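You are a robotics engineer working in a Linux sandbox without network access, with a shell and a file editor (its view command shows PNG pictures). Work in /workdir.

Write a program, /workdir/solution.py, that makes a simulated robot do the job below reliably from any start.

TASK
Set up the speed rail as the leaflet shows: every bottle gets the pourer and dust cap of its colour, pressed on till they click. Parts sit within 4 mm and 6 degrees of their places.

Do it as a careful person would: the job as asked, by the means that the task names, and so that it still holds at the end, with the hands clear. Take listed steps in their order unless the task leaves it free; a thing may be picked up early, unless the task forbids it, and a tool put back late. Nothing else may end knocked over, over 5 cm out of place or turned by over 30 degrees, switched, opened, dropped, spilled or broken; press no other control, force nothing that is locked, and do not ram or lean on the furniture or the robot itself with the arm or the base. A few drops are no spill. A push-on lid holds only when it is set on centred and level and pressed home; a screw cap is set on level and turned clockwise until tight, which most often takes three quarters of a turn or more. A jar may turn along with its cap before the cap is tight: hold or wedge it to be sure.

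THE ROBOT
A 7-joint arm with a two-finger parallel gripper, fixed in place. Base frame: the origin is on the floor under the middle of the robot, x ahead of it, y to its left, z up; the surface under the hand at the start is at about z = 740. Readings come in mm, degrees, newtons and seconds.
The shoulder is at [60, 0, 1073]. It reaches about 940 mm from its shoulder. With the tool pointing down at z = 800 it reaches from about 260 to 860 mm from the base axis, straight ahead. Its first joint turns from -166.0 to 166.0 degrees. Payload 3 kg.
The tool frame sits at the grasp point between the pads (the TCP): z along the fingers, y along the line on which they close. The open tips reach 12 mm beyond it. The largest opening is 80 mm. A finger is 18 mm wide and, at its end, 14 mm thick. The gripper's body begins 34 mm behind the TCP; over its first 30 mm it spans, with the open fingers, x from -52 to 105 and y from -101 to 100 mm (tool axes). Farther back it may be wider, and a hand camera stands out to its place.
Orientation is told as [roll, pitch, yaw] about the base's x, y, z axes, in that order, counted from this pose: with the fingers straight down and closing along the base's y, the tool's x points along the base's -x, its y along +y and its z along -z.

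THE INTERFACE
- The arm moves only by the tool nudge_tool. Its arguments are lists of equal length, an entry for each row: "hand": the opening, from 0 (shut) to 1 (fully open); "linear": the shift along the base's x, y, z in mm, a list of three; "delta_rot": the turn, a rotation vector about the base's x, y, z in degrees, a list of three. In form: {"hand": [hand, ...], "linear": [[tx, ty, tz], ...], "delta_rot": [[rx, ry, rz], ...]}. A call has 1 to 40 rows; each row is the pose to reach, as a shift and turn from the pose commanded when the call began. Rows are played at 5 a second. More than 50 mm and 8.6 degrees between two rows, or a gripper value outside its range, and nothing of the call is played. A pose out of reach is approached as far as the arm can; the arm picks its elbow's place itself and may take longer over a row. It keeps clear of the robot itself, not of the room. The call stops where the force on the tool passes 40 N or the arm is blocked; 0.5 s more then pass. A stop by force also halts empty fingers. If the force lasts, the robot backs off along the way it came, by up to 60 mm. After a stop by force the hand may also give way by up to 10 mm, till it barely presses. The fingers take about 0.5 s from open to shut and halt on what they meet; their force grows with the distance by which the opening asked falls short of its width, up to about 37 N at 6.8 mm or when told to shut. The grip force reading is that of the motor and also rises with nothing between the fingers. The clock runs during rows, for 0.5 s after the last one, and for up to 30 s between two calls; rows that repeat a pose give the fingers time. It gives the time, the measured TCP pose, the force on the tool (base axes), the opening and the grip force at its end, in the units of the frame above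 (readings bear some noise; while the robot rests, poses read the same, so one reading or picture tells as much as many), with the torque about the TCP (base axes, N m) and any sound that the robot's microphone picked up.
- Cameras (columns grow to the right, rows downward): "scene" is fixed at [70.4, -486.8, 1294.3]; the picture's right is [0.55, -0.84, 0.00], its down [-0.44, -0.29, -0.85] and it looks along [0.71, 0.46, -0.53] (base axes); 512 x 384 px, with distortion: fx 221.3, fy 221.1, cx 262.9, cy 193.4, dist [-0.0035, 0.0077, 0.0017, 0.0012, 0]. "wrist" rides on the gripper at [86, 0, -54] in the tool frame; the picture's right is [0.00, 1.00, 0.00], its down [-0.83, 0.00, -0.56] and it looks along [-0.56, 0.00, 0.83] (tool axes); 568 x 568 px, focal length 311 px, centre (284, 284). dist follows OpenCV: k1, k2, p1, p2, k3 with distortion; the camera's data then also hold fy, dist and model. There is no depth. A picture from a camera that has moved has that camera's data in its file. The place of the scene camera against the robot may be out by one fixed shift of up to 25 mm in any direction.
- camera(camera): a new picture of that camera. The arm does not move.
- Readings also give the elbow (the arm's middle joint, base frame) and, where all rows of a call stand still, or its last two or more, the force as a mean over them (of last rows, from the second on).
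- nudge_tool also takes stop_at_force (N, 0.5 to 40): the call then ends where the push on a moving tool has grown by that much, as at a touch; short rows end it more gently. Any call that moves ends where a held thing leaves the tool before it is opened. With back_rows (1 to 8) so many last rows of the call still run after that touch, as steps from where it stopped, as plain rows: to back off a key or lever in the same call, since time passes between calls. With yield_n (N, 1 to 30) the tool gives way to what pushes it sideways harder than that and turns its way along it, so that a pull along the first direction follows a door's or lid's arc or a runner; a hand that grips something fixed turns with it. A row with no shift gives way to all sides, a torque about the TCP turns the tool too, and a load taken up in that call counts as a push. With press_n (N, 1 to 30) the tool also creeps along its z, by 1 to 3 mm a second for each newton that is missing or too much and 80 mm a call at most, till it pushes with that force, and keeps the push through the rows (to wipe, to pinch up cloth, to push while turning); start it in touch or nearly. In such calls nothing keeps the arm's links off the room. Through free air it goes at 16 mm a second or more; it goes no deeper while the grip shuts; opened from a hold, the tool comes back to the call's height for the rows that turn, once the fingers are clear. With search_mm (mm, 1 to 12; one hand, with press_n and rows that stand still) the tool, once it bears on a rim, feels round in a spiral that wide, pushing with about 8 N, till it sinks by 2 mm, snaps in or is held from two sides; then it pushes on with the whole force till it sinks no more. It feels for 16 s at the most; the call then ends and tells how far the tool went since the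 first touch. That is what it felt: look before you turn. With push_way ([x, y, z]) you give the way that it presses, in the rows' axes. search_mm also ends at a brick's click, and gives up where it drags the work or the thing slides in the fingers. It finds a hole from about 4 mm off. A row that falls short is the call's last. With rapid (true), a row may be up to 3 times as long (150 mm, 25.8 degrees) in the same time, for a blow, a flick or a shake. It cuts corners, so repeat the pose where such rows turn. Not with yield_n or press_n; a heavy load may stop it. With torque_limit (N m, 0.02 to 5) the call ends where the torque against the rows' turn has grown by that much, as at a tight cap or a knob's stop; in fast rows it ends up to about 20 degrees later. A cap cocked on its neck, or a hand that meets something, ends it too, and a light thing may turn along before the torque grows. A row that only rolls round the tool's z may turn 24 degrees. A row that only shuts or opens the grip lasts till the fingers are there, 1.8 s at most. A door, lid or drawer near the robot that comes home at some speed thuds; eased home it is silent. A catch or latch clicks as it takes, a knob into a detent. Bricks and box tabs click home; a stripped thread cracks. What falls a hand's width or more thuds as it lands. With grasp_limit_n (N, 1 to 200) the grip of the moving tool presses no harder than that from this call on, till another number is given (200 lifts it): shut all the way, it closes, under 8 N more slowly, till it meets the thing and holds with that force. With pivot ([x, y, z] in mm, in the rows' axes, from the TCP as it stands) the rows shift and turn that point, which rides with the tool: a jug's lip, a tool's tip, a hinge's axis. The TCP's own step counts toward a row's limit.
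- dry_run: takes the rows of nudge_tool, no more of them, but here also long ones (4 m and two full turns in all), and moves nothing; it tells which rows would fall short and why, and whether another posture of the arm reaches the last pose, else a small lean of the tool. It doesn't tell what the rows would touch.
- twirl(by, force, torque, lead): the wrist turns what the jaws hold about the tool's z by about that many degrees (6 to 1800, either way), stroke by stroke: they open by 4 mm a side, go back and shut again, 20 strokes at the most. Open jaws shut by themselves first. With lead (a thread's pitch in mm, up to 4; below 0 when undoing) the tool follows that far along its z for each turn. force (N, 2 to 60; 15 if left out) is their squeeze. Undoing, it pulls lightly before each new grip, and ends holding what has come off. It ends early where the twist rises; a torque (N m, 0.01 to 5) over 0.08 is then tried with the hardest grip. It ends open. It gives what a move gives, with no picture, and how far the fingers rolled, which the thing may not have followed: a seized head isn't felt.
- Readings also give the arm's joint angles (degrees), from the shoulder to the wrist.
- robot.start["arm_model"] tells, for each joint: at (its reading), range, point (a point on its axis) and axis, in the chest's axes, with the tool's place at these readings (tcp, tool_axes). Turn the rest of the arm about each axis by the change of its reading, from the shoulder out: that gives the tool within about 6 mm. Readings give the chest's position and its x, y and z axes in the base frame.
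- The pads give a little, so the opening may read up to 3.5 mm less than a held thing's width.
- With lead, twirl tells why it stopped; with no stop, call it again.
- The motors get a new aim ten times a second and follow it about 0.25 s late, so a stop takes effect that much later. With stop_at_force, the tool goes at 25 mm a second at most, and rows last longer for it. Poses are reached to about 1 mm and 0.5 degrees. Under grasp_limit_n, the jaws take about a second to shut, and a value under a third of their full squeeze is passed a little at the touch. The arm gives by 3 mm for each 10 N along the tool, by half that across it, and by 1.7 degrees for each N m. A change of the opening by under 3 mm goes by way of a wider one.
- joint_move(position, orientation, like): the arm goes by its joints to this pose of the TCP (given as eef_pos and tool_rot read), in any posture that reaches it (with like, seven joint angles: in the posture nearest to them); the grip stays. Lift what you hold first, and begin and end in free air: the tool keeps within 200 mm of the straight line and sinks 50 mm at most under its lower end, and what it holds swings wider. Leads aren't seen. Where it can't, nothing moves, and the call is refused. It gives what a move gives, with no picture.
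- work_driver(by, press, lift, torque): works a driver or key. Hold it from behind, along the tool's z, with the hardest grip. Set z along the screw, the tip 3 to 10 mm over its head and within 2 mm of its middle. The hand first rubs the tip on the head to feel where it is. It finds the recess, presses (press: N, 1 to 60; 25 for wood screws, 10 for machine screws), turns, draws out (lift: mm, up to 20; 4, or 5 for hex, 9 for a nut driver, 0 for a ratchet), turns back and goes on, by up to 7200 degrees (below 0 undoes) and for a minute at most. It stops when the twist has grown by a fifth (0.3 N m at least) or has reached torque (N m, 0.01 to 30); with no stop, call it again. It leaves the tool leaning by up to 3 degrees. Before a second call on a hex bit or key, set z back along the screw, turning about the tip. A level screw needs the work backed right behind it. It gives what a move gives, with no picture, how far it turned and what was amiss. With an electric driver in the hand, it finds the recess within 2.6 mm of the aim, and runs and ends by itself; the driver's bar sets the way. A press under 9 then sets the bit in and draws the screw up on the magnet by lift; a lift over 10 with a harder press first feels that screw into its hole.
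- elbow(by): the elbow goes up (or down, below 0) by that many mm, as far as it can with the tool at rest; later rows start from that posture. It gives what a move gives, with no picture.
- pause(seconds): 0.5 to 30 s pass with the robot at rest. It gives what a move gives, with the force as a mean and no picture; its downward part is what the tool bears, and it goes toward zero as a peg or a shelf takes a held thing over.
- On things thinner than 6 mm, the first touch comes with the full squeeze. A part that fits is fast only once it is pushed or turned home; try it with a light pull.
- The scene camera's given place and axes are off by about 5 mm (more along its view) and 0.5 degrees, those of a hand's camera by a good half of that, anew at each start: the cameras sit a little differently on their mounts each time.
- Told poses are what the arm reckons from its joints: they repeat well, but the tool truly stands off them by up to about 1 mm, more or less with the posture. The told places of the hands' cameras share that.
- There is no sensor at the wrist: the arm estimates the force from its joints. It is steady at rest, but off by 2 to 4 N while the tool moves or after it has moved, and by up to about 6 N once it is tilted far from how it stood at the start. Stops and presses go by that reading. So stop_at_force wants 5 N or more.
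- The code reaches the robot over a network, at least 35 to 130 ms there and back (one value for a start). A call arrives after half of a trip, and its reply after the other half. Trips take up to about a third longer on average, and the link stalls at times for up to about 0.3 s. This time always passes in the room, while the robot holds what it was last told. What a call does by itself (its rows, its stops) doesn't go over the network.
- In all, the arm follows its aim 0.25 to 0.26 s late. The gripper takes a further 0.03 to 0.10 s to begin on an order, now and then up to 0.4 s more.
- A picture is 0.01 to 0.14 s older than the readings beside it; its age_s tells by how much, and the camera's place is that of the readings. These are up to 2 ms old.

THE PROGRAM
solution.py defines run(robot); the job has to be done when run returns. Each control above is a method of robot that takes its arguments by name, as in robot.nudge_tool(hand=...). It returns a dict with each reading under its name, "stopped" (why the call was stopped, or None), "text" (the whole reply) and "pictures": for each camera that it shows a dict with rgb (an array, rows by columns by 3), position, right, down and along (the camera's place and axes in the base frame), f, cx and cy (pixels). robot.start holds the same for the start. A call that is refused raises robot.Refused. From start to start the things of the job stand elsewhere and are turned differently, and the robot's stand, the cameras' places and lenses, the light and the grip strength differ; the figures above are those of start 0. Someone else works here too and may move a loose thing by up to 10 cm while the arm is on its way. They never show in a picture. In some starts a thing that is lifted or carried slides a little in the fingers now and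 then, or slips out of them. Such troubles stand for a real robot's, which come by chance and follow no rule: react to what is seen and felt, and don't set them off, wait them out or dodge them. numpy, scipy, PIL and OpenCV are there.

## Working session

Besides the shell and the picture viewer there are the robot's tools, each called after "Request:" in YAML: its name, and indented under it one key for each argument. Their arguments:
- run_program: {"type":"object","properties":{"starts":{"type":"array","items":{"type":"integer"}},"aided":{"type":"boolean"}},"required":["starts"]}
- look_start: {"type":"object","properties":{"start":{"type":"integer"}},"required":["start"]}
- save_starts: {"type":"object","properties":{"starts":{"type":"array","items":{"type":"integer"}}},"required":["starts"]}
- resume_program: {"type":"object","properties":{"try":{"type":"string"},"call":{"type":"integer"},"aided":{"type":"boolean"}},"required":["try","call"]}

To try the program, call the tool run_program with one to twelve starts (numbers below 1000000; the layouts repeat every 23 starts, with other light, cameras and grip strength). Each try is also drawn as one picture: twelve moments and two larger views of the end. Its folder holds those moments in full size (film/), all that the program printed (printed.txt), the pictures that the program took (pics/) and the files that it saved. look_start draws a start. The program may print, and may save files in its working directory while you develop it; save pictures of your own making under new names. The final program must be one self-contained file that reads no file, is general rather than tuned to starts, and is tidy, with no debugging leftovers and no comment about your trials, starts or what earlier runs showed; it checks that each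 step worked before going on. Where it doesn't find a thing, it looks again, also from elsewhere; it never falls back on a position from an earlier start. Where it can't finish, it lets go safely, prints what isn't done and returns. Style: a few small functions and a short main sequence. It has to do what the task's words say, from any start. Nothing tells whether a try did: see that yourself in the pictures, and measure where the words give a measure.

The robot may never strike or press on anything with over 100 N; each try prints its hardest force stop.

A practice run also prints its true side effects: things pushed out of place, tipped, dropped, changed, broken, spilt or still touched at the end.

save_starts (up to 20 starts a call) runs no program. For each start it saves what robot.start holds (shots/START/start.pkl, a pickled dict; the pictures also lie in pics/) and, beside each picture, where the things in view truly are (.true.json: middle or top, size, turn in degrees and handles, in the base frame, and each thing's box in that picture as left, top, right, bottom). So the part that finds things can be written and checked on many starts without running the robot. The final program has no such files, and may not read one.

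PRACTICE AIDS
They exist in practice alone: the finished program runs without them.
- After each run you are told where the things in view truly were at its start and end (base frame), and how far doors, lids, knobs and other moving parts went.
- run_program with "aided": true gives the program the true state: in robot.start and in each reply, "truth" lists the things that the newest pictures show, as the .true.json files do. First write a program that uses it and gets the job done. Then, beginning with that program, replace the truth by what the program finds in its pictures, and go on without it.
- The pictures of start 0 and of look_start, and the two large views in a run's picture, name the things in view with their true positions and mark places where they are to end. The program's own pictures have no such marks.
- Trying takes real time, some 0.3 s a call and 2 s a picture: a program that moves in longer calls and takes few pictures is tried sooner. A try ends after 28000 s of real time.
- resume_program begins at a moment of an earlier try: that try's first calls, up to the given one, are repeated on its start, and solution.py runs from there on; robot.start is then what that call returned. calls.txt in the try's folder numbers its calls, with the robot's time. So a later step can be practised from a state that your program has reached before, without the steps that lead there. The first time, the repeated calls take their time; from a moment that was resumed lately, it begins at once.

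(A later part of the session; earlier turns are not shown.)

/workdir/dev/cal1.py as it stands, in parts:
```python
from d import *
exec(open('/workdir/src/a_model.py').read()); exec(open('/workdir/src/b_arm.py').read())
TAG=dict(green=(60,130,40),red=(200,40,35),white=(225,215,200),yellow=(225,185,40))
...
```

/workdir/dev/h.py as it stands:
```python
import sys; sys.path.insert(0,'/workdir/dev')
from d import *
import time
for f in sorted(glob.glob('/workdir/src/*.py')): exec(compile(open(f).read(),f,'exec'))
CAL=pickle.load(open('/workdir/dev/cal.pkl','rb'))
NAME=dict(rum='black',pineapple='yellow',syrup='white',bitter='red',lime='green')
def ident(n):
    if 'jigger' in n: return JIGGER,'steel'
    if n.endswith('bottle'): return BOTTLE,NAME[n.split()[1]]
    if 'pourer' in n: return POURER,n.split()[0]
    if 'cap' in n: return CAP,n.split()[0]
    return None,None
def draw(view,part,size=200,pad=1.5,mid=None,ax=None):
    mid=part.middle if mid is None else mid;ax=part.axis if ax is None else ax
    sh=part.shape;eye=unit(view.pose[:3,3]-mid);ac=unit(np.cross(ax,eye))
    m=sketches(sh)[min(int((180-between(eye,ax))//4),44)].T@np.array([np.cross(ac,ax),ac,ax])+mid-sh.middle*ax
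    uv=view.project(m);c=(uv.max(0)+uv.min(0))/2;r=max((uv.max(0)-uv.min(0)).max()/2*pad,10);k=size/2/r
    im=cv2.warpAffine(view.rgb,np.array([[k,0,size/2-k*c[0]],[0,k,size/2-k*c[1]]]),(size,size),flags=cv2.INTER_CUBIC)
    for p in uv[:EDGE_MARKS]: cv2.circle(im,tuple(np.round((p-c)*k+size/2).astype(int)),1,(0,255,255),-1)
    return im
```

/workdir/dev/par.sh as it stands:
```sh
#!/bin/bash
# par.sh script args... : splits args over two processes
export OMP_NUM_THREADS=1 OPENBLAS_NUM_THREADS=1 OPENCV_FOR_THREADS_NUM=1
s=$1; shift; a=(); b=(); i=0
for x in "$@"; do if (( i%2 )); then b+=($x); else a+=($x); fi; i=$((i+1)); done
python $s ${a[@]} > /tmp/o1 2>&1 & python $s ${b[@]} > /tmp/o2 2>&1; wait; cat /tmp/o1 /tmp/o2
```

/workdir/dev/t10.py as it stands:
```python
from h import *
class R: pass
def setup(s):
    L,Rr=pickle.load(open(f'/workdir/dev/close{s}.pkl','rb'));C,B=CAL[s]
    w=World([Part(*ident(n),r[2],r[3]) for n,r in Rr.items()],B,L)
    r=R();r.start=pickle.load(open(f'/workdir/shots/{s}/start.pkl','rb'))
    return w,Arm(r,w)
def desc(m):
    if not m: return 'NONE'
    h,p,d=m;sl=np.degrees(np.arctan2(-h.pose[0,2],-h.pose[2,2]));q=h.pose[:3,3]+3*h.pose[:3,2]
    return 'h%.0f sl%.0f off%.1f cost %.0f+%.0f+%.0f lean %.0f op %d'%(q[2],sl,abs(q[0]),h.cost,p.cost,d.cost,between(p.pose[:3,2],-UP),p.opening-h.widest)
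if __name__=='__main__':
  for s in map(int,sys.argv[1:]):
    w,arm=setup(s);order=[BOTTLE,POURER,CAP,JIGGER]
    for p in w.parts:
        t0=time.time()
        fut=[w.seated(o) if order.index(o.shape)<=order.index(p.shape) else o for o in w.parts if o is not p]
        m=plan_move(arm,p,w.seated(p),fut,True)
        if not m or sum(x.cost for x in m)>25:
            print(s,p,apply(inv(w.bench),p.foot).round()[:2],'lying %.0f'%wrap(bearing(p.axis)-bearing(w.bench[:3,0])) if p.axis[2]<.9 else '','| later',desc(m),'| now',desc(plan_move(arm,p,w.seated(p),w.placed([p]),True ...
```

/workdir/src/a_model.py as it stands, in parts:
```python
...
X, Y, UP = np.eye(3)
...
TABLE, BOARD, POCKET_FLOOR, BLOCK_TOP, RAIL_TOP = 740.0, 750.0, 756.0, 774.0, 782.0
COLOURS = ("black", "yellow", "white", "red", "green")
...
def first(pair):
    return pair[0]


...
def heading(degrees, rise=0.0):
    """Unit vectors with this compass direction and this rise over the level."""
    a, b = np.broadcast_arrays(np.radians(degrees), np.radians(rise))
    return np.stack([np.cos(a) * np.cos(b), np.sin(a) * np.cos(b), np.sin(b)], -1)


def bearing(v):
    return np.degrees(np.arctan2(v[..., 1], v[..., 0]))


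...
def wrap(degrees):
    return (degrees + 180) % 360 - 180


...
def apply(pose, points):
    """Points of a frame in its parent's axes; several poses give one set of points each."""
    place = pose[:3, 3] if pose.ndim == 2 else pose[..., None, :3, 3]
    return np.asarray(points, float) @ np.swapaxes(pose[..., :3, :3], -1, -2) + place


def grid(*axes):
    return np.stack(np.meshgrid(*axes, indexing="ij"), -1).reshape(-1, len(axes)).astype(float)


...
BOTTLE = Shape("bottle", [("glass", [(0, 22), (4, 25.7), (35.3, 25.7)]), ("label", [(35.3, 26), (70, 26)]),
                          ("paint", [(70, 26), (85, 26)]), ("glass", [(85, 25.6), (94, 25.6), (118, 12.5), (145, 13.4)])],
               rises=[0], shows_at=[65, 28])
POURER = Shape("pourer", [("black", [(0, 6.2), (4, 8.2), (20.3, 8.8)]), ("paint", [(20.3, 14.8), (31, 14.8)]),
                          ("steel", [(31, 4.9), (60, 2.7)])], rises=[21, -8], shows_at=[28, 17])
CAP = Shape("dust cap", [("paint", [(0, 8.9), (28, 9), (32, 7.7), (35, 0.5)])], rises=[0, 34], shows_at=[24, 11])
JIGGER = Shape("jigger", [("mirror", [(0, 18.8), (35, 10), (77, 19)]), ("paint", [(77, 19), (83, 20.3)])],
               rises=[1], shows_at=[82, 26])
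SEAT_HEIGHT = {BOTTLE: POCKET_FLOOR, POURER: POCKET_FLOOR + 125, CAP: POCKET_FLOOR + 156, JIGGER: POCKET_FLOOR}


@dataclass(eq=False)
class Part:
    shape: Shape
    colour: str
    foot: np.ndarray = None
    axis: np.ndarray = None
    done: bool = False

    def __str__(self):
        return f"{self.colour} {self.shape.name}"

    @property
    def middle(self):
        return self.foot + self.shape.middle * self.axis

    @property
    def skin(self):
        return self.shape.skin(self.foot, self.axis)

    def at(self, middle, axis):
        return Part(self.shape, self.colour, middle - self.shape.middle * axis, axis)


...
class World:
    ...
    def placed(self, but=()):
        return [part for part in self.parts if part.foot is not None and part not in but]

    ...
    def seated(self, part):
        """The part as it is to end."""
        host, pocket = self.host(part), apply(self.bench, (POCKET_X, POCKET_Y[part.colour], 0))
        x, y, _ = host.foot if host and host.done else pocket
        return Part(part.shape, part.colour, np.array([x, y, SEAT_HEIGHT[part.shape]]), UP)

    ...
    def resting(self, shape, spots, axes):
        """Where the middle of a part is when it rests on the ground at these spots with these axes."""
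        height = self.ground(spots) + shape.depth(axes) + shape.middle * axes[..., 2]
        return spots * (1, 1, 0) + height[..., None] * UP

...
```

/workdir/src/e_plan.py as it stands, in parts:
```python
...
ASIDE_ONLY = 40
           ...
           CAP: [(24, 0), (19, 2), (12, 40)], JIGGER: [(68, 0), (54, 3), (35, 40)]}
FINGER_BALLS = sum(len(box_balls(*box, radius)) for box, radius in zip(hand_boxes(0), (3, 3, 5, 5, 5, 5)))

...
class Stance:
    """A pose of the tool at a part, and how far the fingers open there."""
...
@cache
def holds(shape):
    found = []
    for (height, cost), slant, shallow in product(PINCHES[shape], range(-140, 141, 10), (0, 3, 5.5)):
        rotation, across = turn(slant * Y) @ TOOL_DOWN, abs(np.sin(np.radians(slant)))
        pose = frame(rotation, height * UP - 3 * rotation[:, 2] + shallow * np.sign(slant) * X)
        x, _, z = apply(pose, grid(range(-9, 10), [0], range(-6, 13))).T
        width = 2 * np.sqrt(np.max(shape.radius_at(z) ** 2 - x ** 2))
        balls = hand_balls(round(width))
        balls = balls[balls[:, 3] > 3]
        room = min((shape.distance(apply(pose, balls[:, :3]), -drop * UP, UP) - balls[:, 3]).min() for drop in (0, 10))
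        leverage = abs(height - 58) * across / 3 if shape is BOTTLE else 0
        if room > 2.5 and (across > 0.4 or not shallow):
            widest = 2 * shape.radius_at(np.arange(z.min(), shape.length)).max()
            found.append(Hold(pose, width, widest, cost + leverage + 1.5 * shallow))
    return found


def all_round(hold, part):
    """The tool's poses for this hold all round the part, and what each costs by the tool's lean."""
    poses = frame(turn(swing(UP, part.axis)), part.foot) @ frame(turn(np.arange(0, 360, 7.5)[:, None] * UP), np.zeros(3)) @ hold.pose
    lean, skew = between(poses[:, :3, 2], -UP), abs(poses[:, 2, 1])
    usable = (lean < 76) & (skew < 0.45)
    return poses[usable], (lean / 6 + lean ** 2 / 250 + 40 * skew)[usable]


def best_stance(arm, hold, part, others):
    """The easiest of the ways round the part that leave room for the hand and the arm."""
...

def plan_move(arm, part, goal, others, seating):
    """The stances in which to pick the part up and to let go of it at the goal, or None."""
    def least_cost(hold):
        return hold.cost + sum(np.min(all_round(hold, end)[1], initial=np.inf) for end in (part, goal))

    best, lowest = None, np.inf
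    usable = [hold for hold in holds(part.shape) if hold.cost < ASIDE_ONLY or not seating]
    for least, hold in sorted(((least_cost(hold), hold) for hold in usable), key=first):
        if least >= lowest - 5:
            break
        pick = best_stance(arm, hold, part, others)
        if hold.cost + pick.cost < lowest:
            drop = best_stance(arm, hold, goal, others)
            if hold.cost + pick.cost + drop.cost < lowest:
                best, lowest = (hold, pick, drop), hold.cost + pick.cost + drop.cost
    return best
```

```bash
cd /workdir; python - <<'EOF'
s=open('src/e_plan.py').read()
s=s.replace('''@cache
def holds''','''@dataclass
class Move:
    """How a part gets to a goal; the cost is infinite if there is no way."""
    cost: float = np.inf
    part: Part = None
    goal: Part = None
    hold: Hold = None
    pick: Stance = None
    drop: Stance = None

    def __bool__(self):
        return bool(self.cost < np.inf)


@cache
def holds''')
a=s.index('def plan_move')
s=s[:a]+'''def plan_move(arm, part, goal, others):
    """The easiest way to pick the part up and to let go of it at the goal, among these other parts."""
    def least_cost(hold):
        return hold.cost + sum(np.min(all_round(hold, end)[1], initial=np.inf) for end in (part, goal))

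    best = Move()
    usable = [hold for hold in holds(part.shape) if hold.cost < ASIDE_ONLY or not goal.done]
    for least, hold in sorted(((least_cost(hold), hold) for hold in usable), key=first):
        if least >= best.cost - 5:
            break
        pick = best_stance(arm, hold, part, others)
        drop = best_stance(arm, hold, goal, others) if hold.cost + pick.cost < best.cost else Stance()
        if hold.cost + pick.cost + drop.cost < best.cost:
            best = Move(hold.cost + pick.cost + drop.cost, part, goal, hold, pick, drop)
    return best


def plan_for_later(arm, part, moved=None):
    """The move to the seat, from the part's pose or a moved one, with all else as it will be when its turn comes."""
    world = arm.world
    others = [world.seated(other) if STEPS.index(other.shape) <= STEPS.index(part.shape) else other for other in world.placed([part])]
    return plan_move(arm, moved or part, world.seated(part), others)


def spare_spots(world, part):
    """A few roomy spots on the table in front of the board, within easy reach, the best first."""
    spots = apply(world.bench, grid(range(-330, -215 - int(part.shape.length / 3), 15), range(-540, 541, 20), [TABLE]))
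    taken = np.vstack([other.skin for other in world.placed()])
    room = norm((spots[:, None] - taken)[..., :2], axis=2).min(1) - part.shape.length / 2
    cost = abs(norm(spots[:, :2], axis=1) - 500) / 4 + norm(spots - part.foot, axis=1) / 25 - np.minimum(room, 90)
    for _ in range(5):
        spot = spots[cost.argmin()]
        cost[norm(spots - spot, axis=1) < 100] = np.inf
        yield spot


def plan_aside(arm, part, others):
    """A move to a spare spot, from which the part will be easy to seat."""
    world, shape, best, lowest = arm.world, part.shape, Move(), np.inf
    if not any(best_stance(arm, hold, part, others).cost < np.inf for hold in holds(shape)):
        return best
    for spot in spare_spots(world, part):
        lying = [] if part.upright else heading(bearing(spot) + np.arange(0, 360, 60), shape.rises[0])
        for axis in [UP, *lying]:
            goal = part.at(world.resting(shape, spot + (shape.middle - shape.length / 2) * axis, axis), axis)
            move = plan_move(arm, part, goal, others)
            if move.cost < lowest and (cost := move.cost + plan_for_later(arm, part, goal).cost) < lowest:
                best, lowest = move, cost
        if lowest < best.cost + EASY[part.upright]:
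            break
    return best


def plan_clearing(arm, part, waiting=()):
    """A move that sets the part aside or, if it is hemmed in, a neighbour that is in its way."""
    world, waiting = arm.world, (*waiting, part)
    move = plan_aside(arm, part, world.placed([part]))
    if move or len(waiting) > 2:
        return move
    near = sorted(((norm(other.middle - part.middle), other) for other in world.placed(waiting) if not other.done), key=first)[:4]
    hindering = [other for _, other in near if can_pick(arm, part, world.placed([part, other]))]
    for other in hindering + [other for gap, other in near if gap < 200]:
        move = move or plan_clearing(arm, other, waiting)
    return move


def plan_seating(arm, part):
    """The next move toward seating the part: straight to its seat if that is easy, else by way of a spare spot."""
    others = arm.world.placed([part])
    direct = plan_move(arm, part, arm.world.seated(part), others)
    if direct.cost < EASY[part.upright] + 25 * part.moves:
        return direct
    detour = plan_aside(arm, part, others) if direct else plan_clearing(arm, part)
    return detour if detour.cost < direct.cost - 20 else direct


def will_be_hemmed_in(arm, part):
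    """Whether the bottles in the rail will make it much harder to get at the part."""
    later = plan_for_later(arm, part).cost
    return later > EASY[part.upright] and later >= plan_move(arm, part, arm.world.seated(part), []).cost + 15
'''
s=s.replace('''    if not any(best_stance(arm, hold, part, others).cost < np.inf for hold in holds(shape)):
''','''    if not can_pick(arm, part, others):
''').replace('''def plan_move(''','''def can_pick(arm, part, others):
    return any(best_stance(arm, hold, part, others).cost < np.inf for hold in holds(part.shape))


def plan_move(''')
s=s.replace("FINGER_BALLS = sum","EASY = {True: 35, False: 70}  # the cost up to which a move is easy, for an upright part and a lying one\nFINGER_BALLS = sum")
open('src/e_plan.py','w').write(s)
s=open('src/a_model.py').read()
s=s.replace("SEAT_HEIGHT = {","STEPS = [BOTTLE, POURER, CAP, JIGGER]\nSEAT_HEIGHT = {")
s=s.replace("SEAT_HEIGHT[part.shape]]), UP)","SEAT_HEIGHT[part.shape]]), UP, done=True)")
s=s.replace('''    done: bool = False
''','''    done: bool = False
    moves: int = 0
''').replace('''    @property
    def skin(self):''','''    @property
    def upright(self):
        return bool(self.axis[2] > 0.95)

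    @property
    def skin(self):''')
open('src/a_model.py','w').write(s)
EOF
cd dev; cat > t11.py <<'EOF'
from t10 import *
def show(w,m,why,t0):
    p=m.part;loc=lambda p:'%s%s'%(apply(inv(w.bench),p.foot).round()[:2],'' if p.upright else ' L%.0f'%wrap(bearing(p.axis)-bearing(w.bench[:3,0])))
    if m.cost>20: print('  ',why,p,loc(p),'->','SEAT' if m.goal.done else loc(m.goal),desc((m.hold,m.pick,m.drop)),'%.0fs'%(time.time()-t0),flush=True)
    p.foot,p.axis,p.done=m.goal.foot,m.goal.axis,m.goal.done;p.moves+=1
for s in map(int,sys.argv[1:]):
    w,arm=setup(s);T0=time.time();print(s)
    for p in w.parts:
        t0=time.time()
        if p.shape is not BOTTLE and will_be_hemmed_in(arm,p):
            while not p.moves:
                m=plan_clearing(arm,p)
                if not m: print('   CANNOT STAGE',p);break
                show(w,m,'stage',t0);t0=time.time()
    for sh in STEPS:
        for p in sorted([p for p in w.parts if p.shape is sh],key=lambda p:p.upright):
            while not p.done:
                t0=time.time();m=plan_seating(arm,p)
                if not m: print('   CANNOT',p);break
                show(w,m,'seat',t0)
    print('   moves',sum(p.moves for p in w.parts),'%.0fs'%(time.time()-T0))
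EOF
time timeout 570 ./par.sh t11.py 0 1 2 3 5 8 13 14
```

```text
0
   seat steel jigger [-185. -321.] L176 -> SEAT h68 sl-50 off0.0 cost 0+23+23 lean 37 op 15 1s
   moves 15 4s
2
   seat black bottle [ 116. -393.] L-87 -> [-288. -599.] L126 h60 sl100 off0.0 cost 11+13+4 lean 11 op 16 9s
   seat black bottle [-288. -599.] L126 -> SEAT h74 sl70 off0.0 cost 13+10+38 lean 20 op 16 1s
   seat white bottle [ 153. -281.] L2 -> [-402. -547.] L6 h22 sl-110 off3.0 cost 66+38+9 lean 28 op 8 13s
   seat white bottle [-402. -547.] L6 -> SEAT h131 sl-40 off0.0 cost 16+25+14 lean 50 op 16 0s
   seat green pourer [ 23. 256.] -> SEAT h28 sl10 off0.0 cost 0+17+4 lean 10 op 16 0s
   seat red dust cap [-168. -258.] L178 -> [-253. -363.] L-97 h24 sl90 off5.5 cost 8+9+10 lean 3 op 16 6s
   seat red dust cap [-253. -363.] L-97 -> SEAT h24 sl-50 off5.5 cost 8+27+24 lean 40 op 16 0s
   moves 21 36s
5
   stage red pourer [145. 319.] -> [-315.  280.] h28 sl-20 off0.0 cost 0+15+7 lean 20 op 16 8s
   stage yellow pourer [171. 258.] -> [-300. -420.] h44 sl50 off5.5 cost 53+54+19 lean 50 op 16 3s
   stage red dust cap [ 125. -141.] L0 -> [-250.  -26.] L-55 h24 sl-60 off5.5 cost 8+14+24 lean 10 op 16 7s
   seat black bottle [  33. -401.] L-86 -> SEAT h74 sl70 off0.0 cost 13+18+40 lean 20 op 16 12s
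   seat green bottle [ 78. 395.] L90 -> [-258.  458.] L178 h22 sl120 off3.0 cost 65+26+12 lean 30 op 16 21s
   seat green bottle [-258.  458.] L178 -> SEAT h131 sl-40 off0.0 cost 16+27+14 lean 50 op 16 0s
   seat red dust cap [-250.  -26.] L-55 -> SEAT h24 sl-50 off5.5 cost 8+31+24 lean 40 op 16 0s
   moves 21 56s
13
   stage black bottle [ 143. -371.] L-0 -> [-313.  -79.] L54 h22 sl-110 off0.0 cost 61+40+14 lean 24 op 16 26s
   stage red dust cap [ 148. -315.] L10 -> [-328. -288.] L-43 h24 sl-110 off5.5 cost 8+48+27 lean 23 op 16 9s
   seat black bottle [-313.  -79.] L54 -> SEAT h131 sl-50 off0.0 cost 19+21+20 lean 40 op 16 1s
   seat yellow bottle [-191.  286.] L180 -> SEAT h131 sl-50 off0.0 cost 19+23+20 lean 41 op 16 1s
   seat red bottle [ 97. 412.] L84 -> [-313.  -79.] L54 h60 sl-100 off0.0 cost 11+27+9 lean 13 op 16 19s
   seat red bottle [-313.  -79.] L54 -> SEAT h86 sl-60 off0.0 cost 16+14+29 lean 30 op 16 1s
   seat red dust cap [-328. -288.] L-43 -> SEAT h24 sl-60 off5.5 cost 8+21+29 lean 30 op 16 0s
   moves 23 79s
1
   seat black bottle [  10. -400.] L-91 -> [-229. -600.] L125 h60 sl90 off0.0 cost 11+7+3 lean 1 op 16 6s
   seat black bottle [-229. -600.] L125 -> SEAT h74 sl70 off0.0 cost 13+9+39 lean 20 op 16 0s
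   seat white bottle [-208. -233.] L-177 -> SEAT h74 sl70 off0.0 cost 13+12+39 lean 21 op 16 1s
   seat white pourer [-194.   90.] L-148 -> SEAT h28 sl-40 off0.0 cost 0+23+16 lean 29 op 16 1s
   seat black dust cap [-173.  -12.] L175 -> [-225. -232.] L-152 h24 sl90 off5.5 cost 8+14+10 lean 2 op 16 7s
   seat black dust cap [-225. -232.] L-152 -> SEAT h24 sl70 off5.5 cost 8+19+34 lean 20 op 16 1s
   seat steel jigger [104.   6.] -> SEAT h68 sl20 off0.0 cost 0+15+12 lean 20 op 15 0s
   moves 21 24s
3
   stage white pourer [-170. -105.] L-168 -> [-300.  360.] h44 sl50 off0.0 cost 45+16+19 lean 21 op 16 12s
   stage green dust cap [-171. -263.] L-177 -> [-323. -424.] L-114 h24 sl90 off5.5 cost 8+13+10 lean 3 op 16 6s
   seat black bottle [ 146. -305.] L2 -> [-291.  601.] L-122 h22 sl-110 off0.0 cost 61+12+14 lean 19 op 16 18s
   seat black bottle [-291.  601.] L-122 -> SEAT h74 sl70 off0.0 cost 13+9+38 lean 20 op 16 1s
   seat red dust cap [-168.  -90.] L173 -> [-225.  272.] L152 h24 sl90 off5.5 cost 8+11+9 lean 0 op 16 8s
   seat red dust cap [-225.  272.] L152 -> SEAT h24 sl-60 off5.5 cost 8+25+29 lean 30 op 16 0s
   seat green dust cap [-323. -424.] L-114 -> SEAT h24 sl-60 off5.5 cost 8+21+26 lean 30 op 16 0s
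   seat steel jigger [ -60. -381.] L-87 -> SEAT h68 sl70 off0.0 cost 0+15+36 lean 18 op 15 1s
   moves 22 51s
8
   seat yellow bottle [ 27. 416.] L87 -> [-353. -370.] L-43 h60 sl-100 off0.0 cost 11+22+6 lean 16 op 16 16s
   seat yellow bottle [-353. -370.] L-43 -> SEAT h131 sl-40 off0.0 cost 16+23+14 lean 50 op 16 0s
   seat red bottle [120. 354.] -> SEAT h131 sl-20 off0.0 cost 8+8+6 lean 20 op 16 0s
   seat red pourer [-266.   70.] L21 -> SEAT h28 sl-40 off0.0 cost 0+16+16 lean 29 op 16 0s
   seat steel jigger [ 83. -65.] -> SEAT h68 sl-10 off0.0 cost 0+18+8 lean 10 op 15 0s
   moves 19 32s
14
   stage black pourer [142. 246.] -> [-240. -440.] h28 sl30 off0.0 cost 0+24+9 lean 30 op 16 1s
   stage white bottle [  86. -165.] -> [-330. -180.] h131 sl20 off0.0 cost 8+6+15 lean 20 op 16 3s
   stage green dust cap [124. -55.] L-0 -> [-345.   30.] L34 h24 sl90 off5.5 cost 8+26+19 lean 36 op 16 7s
   seat white bottle [-330. -180.] -> SEAT h131 sl20 off0.0 cost 8+15+7 lean 20 op 16 0s
   seat green pourer [-102.   79.] L4 -> SEAT h26 sl-70 off3.0 cost 6+19+35 lean 3 op 16 0s
   seat yellow pourer [ 16. 430.] -> SEAT h28 sl30 off0.0 cost 0+20+12 lean 30 op 16 1s
   seat green dust cap [-345.   30.] L34 -> SEAT h24 sl-70 off5.5 cost 8+21+33 lean 20 op 16 0s
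   moves 21 24s
real	2m55.603s
user	5m2.838s
sys	0m0.922s
```

```bash
cd /workdir/dev; cat > t12.py <<'EOF'
from t10 import *
w,arm=setup(0);w.parts=[]
for sh in [dict(b=BOTTLE,c=CAP,p=POURER,j=JIGGER)[k] for k in sys.argv[1:]]:
  p=Part(sh,'steel' if sh is JIGGER else 'white');oth=[w.seated(Part(s,c)) for s in STEPS[:min(3,STEPS.index(sh)+1)] for c in COLOURS if (s,c)!=(sh,'white')]
  for u,v in [(-320,0),(-250,0),(-290,-250),(-290,-400)]:
    spot=apply(w.bench,(u,v,740));o=[]
    for hd in range(-150,181,30):
        ax=heading(bearing(spot)+hd,sh.rises[0]);g=p.at(w.resting(sh,spot,ax),ax)
        m=plan_move(arm,g,w.seated(p),oth);o.append('%d:%s'%(hd,'%.0f/%s'%(m.cost,''.join(desc((m.hold,m.pick,m.drop)).split()[:2])) if m else '-'))
    print(sh.name,u,v,round(norm(spot[:2])),' '.join(o))
EOF
./par.sh t12.py b c p j
```

```text
bottle -320 0 340 -150:111/h131sl-70 -120:75/h131sl-40 -90:69/h131sl-40 -60:66/h131sl-40 -30:64/h131sl-40 0:66/h131sl-40 30:65/h131sl-40 60:66/h131sl-40 90:69/h131sl-40 120:75/h131sl-40 150:110/h131sl-70 180:-
bottle -250 0 410 -150:80/h131sl-40 -120:70/h131sl-40 -90:67/h131sl-40 -60:65/h131sl-40 -30:77/h131sl-50 0:80/h131sl-50 30:91/h131sl-70 60:73/h131sl-40 90:72/h131sl-40 120:70/h131sl-40 150:79/h131sl-40 180:106/h131sl70
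bottle -290 -250 457 -150:70/h131sl-40 -120:67/h131sl-40 -90:65/h131sl-40 -60:63/h131sl-40 -30:62/h131sl-40 0:62/h131sl-40 30:68/h131sl-50 60:69/h131sl-50 90:65/h131sl-40 120:68/h131sl-40 150:72/h131sl-40 180:93/h131sl-50
bottle -290 -400 559 -150:69/h131sl-40 -120:68/h131sl-40 -90:66/h131sl-40 -60:66/h131sl-40 -30:66/h131sl-40 0:65/h131sl-40 30:65/h131sl-40 60:71/h131sl-50 90:66/h131sl-40 120:68/h131sl-40 150:70/h131sl-40 180:91/h131sl-50
pourer -320 0 340 -150:48/h28sl50 -120:48/h28sl50 -90:47/h28sl-30 -60:44/h28sl-30 -30:42/h28sl-30 0:41/h28sl-30 30:42/h28sl-30 60:44/h28sl-30 90:47/h28sl-30 120:49/h28sl50 150:52/h28sl50 180:71/h28sl60
pourer -250 0 410 -150:46/h28sl50 -120:44/h28sl50 -90:43/h28sl-30 -60:44/h28sl-30 -30:42/h28sl-30 0:41/h28sl-30 30:41/h28sl-30 60:41/h28sl-30 90:50/h28sl50 120:45/h28sl-30 150:47/h28sl-30 180:67/h28sl70
pourer -290 -250 457 -150:40/h28sl50 -120:41/h28sl50 -90:40/h28sl-30 -60:38/h28sl-30 -30:37/h28sl-30 0:36/h28sl-30 30:37/h28sl-30 60:38/h28sl-30 90:40/h28sl-30 120:42/h28sl-30 150:45/h28sl-30 180:48/h28sl50
pourer -290 -400 559 -150:42/h28sl50 -120:43/h28sl50 -90:42/h28sl-30 -60:41/h28sl-30 -30:40/h28sl-30 0:40/h28sl-30 30:41/h28sl-30 60:41/h28sl-30 90:43/h28sl-30 120:44/h28sl-30 150:44/h28sl50 180:43/h28sl50
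dust cap -320 0 340 -150:83/h24sl-70 -120:78/h24sl-70 -90:75/h24sl-50 -60:72/h24sl-50 -30:70/h24sl-50 0:68/h24sl-50 30:70/h24sl-50 60:71/h24sl-50 90:74/h24sl-50 120:78/h24sl-60 150:79/h24sl-70 180:-
dust cap -250 0 410 -150:73/h24sl-50 -120:71/h24sl-50 -90:68/h24sl-50 -60:67/h24sl-50 -30:69/h24sl-60 0:67/h24sl-60 30:68/h24sl-60 60:67/h24sl-50 90:84/h24sl-70 120:70/h24sl-50 150:73/h24sl-60 180:-
dust cap -290 -250 457 -150:65/h24sl-50 -120:64/h24sl-50 -90:62/h24sl-50 -60:60/h24sl-50 -30:59/h24sl-50 0:58/h24sl-50 30:59/h24sl-50 60:61/h24sl-50 90:62/h24sl-50 120:64/h24sl-50 150:67/h24sl-50 180:86/h24sl-70
dust cap -290 -400 559 -150:74/h24sl-60 -120:73/h24sl-60 -90:72/h24sl-60 -60:71/h24sl-60 -30:70/h24sl-60 0:69/h24sl-60 30:70/h24sl-60 60:71/h24sl-60 90:72/h24sl-60 120:73/h24sl-60 150:74/h24sl-60 180:79/h24sl-70
jigger -320 0 340 -150:52/h68sl70 -120:53/h68sl70 -90:50/h68sl-50 -60:48/h68sl-50 -30:45/h68sl-50 0:44/h68sl-50 30:45/h68sl-50 60:47/h68sl-50 90:50/h68sl-50 120:53/h68sl-50 150:58/h68sl-50 180:65/h68sl70
jigger -250 0 410 -150:50/h68sl-50 -120:48/h68sl-50 -90:46/h68sl-50 -60:50/h68sl-50 -30:43/h68sl-50 0:42/h68sl-50 30:43/h68sl-50 60:45/h68sl-50 90:52/h68sl-50 120:49/h68sl-50 150:50/h68sl-50 180:62/h68sl70
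jigger -290 -250 457 -150:46/h68sl70 -120:45/h68sl-50 -90:44/h68sl-50 -60:42/h68sl-50 -30:41/h68sl-50 0:40/h68sl-50 30:41/h68sl-50 60:42/h68sl-50 90:44/h68sl-50 120:45/h68sl-50 150:49/h68sl-50 180:51/h68sl70
jigger -290 -400 559 -150:47/h68sl70 -120:46/h68sl-50 -90:45/h68sl-50 -60:44/h68sl-50 -30:43/h68sl-50 0:42/h68sl-50 30:43/h68sl-50 60:44/h68sl-50 90:45/h68sl-50 120:46/h68sl-50 150:48/h68sl-50 180:48/h68sl70
```

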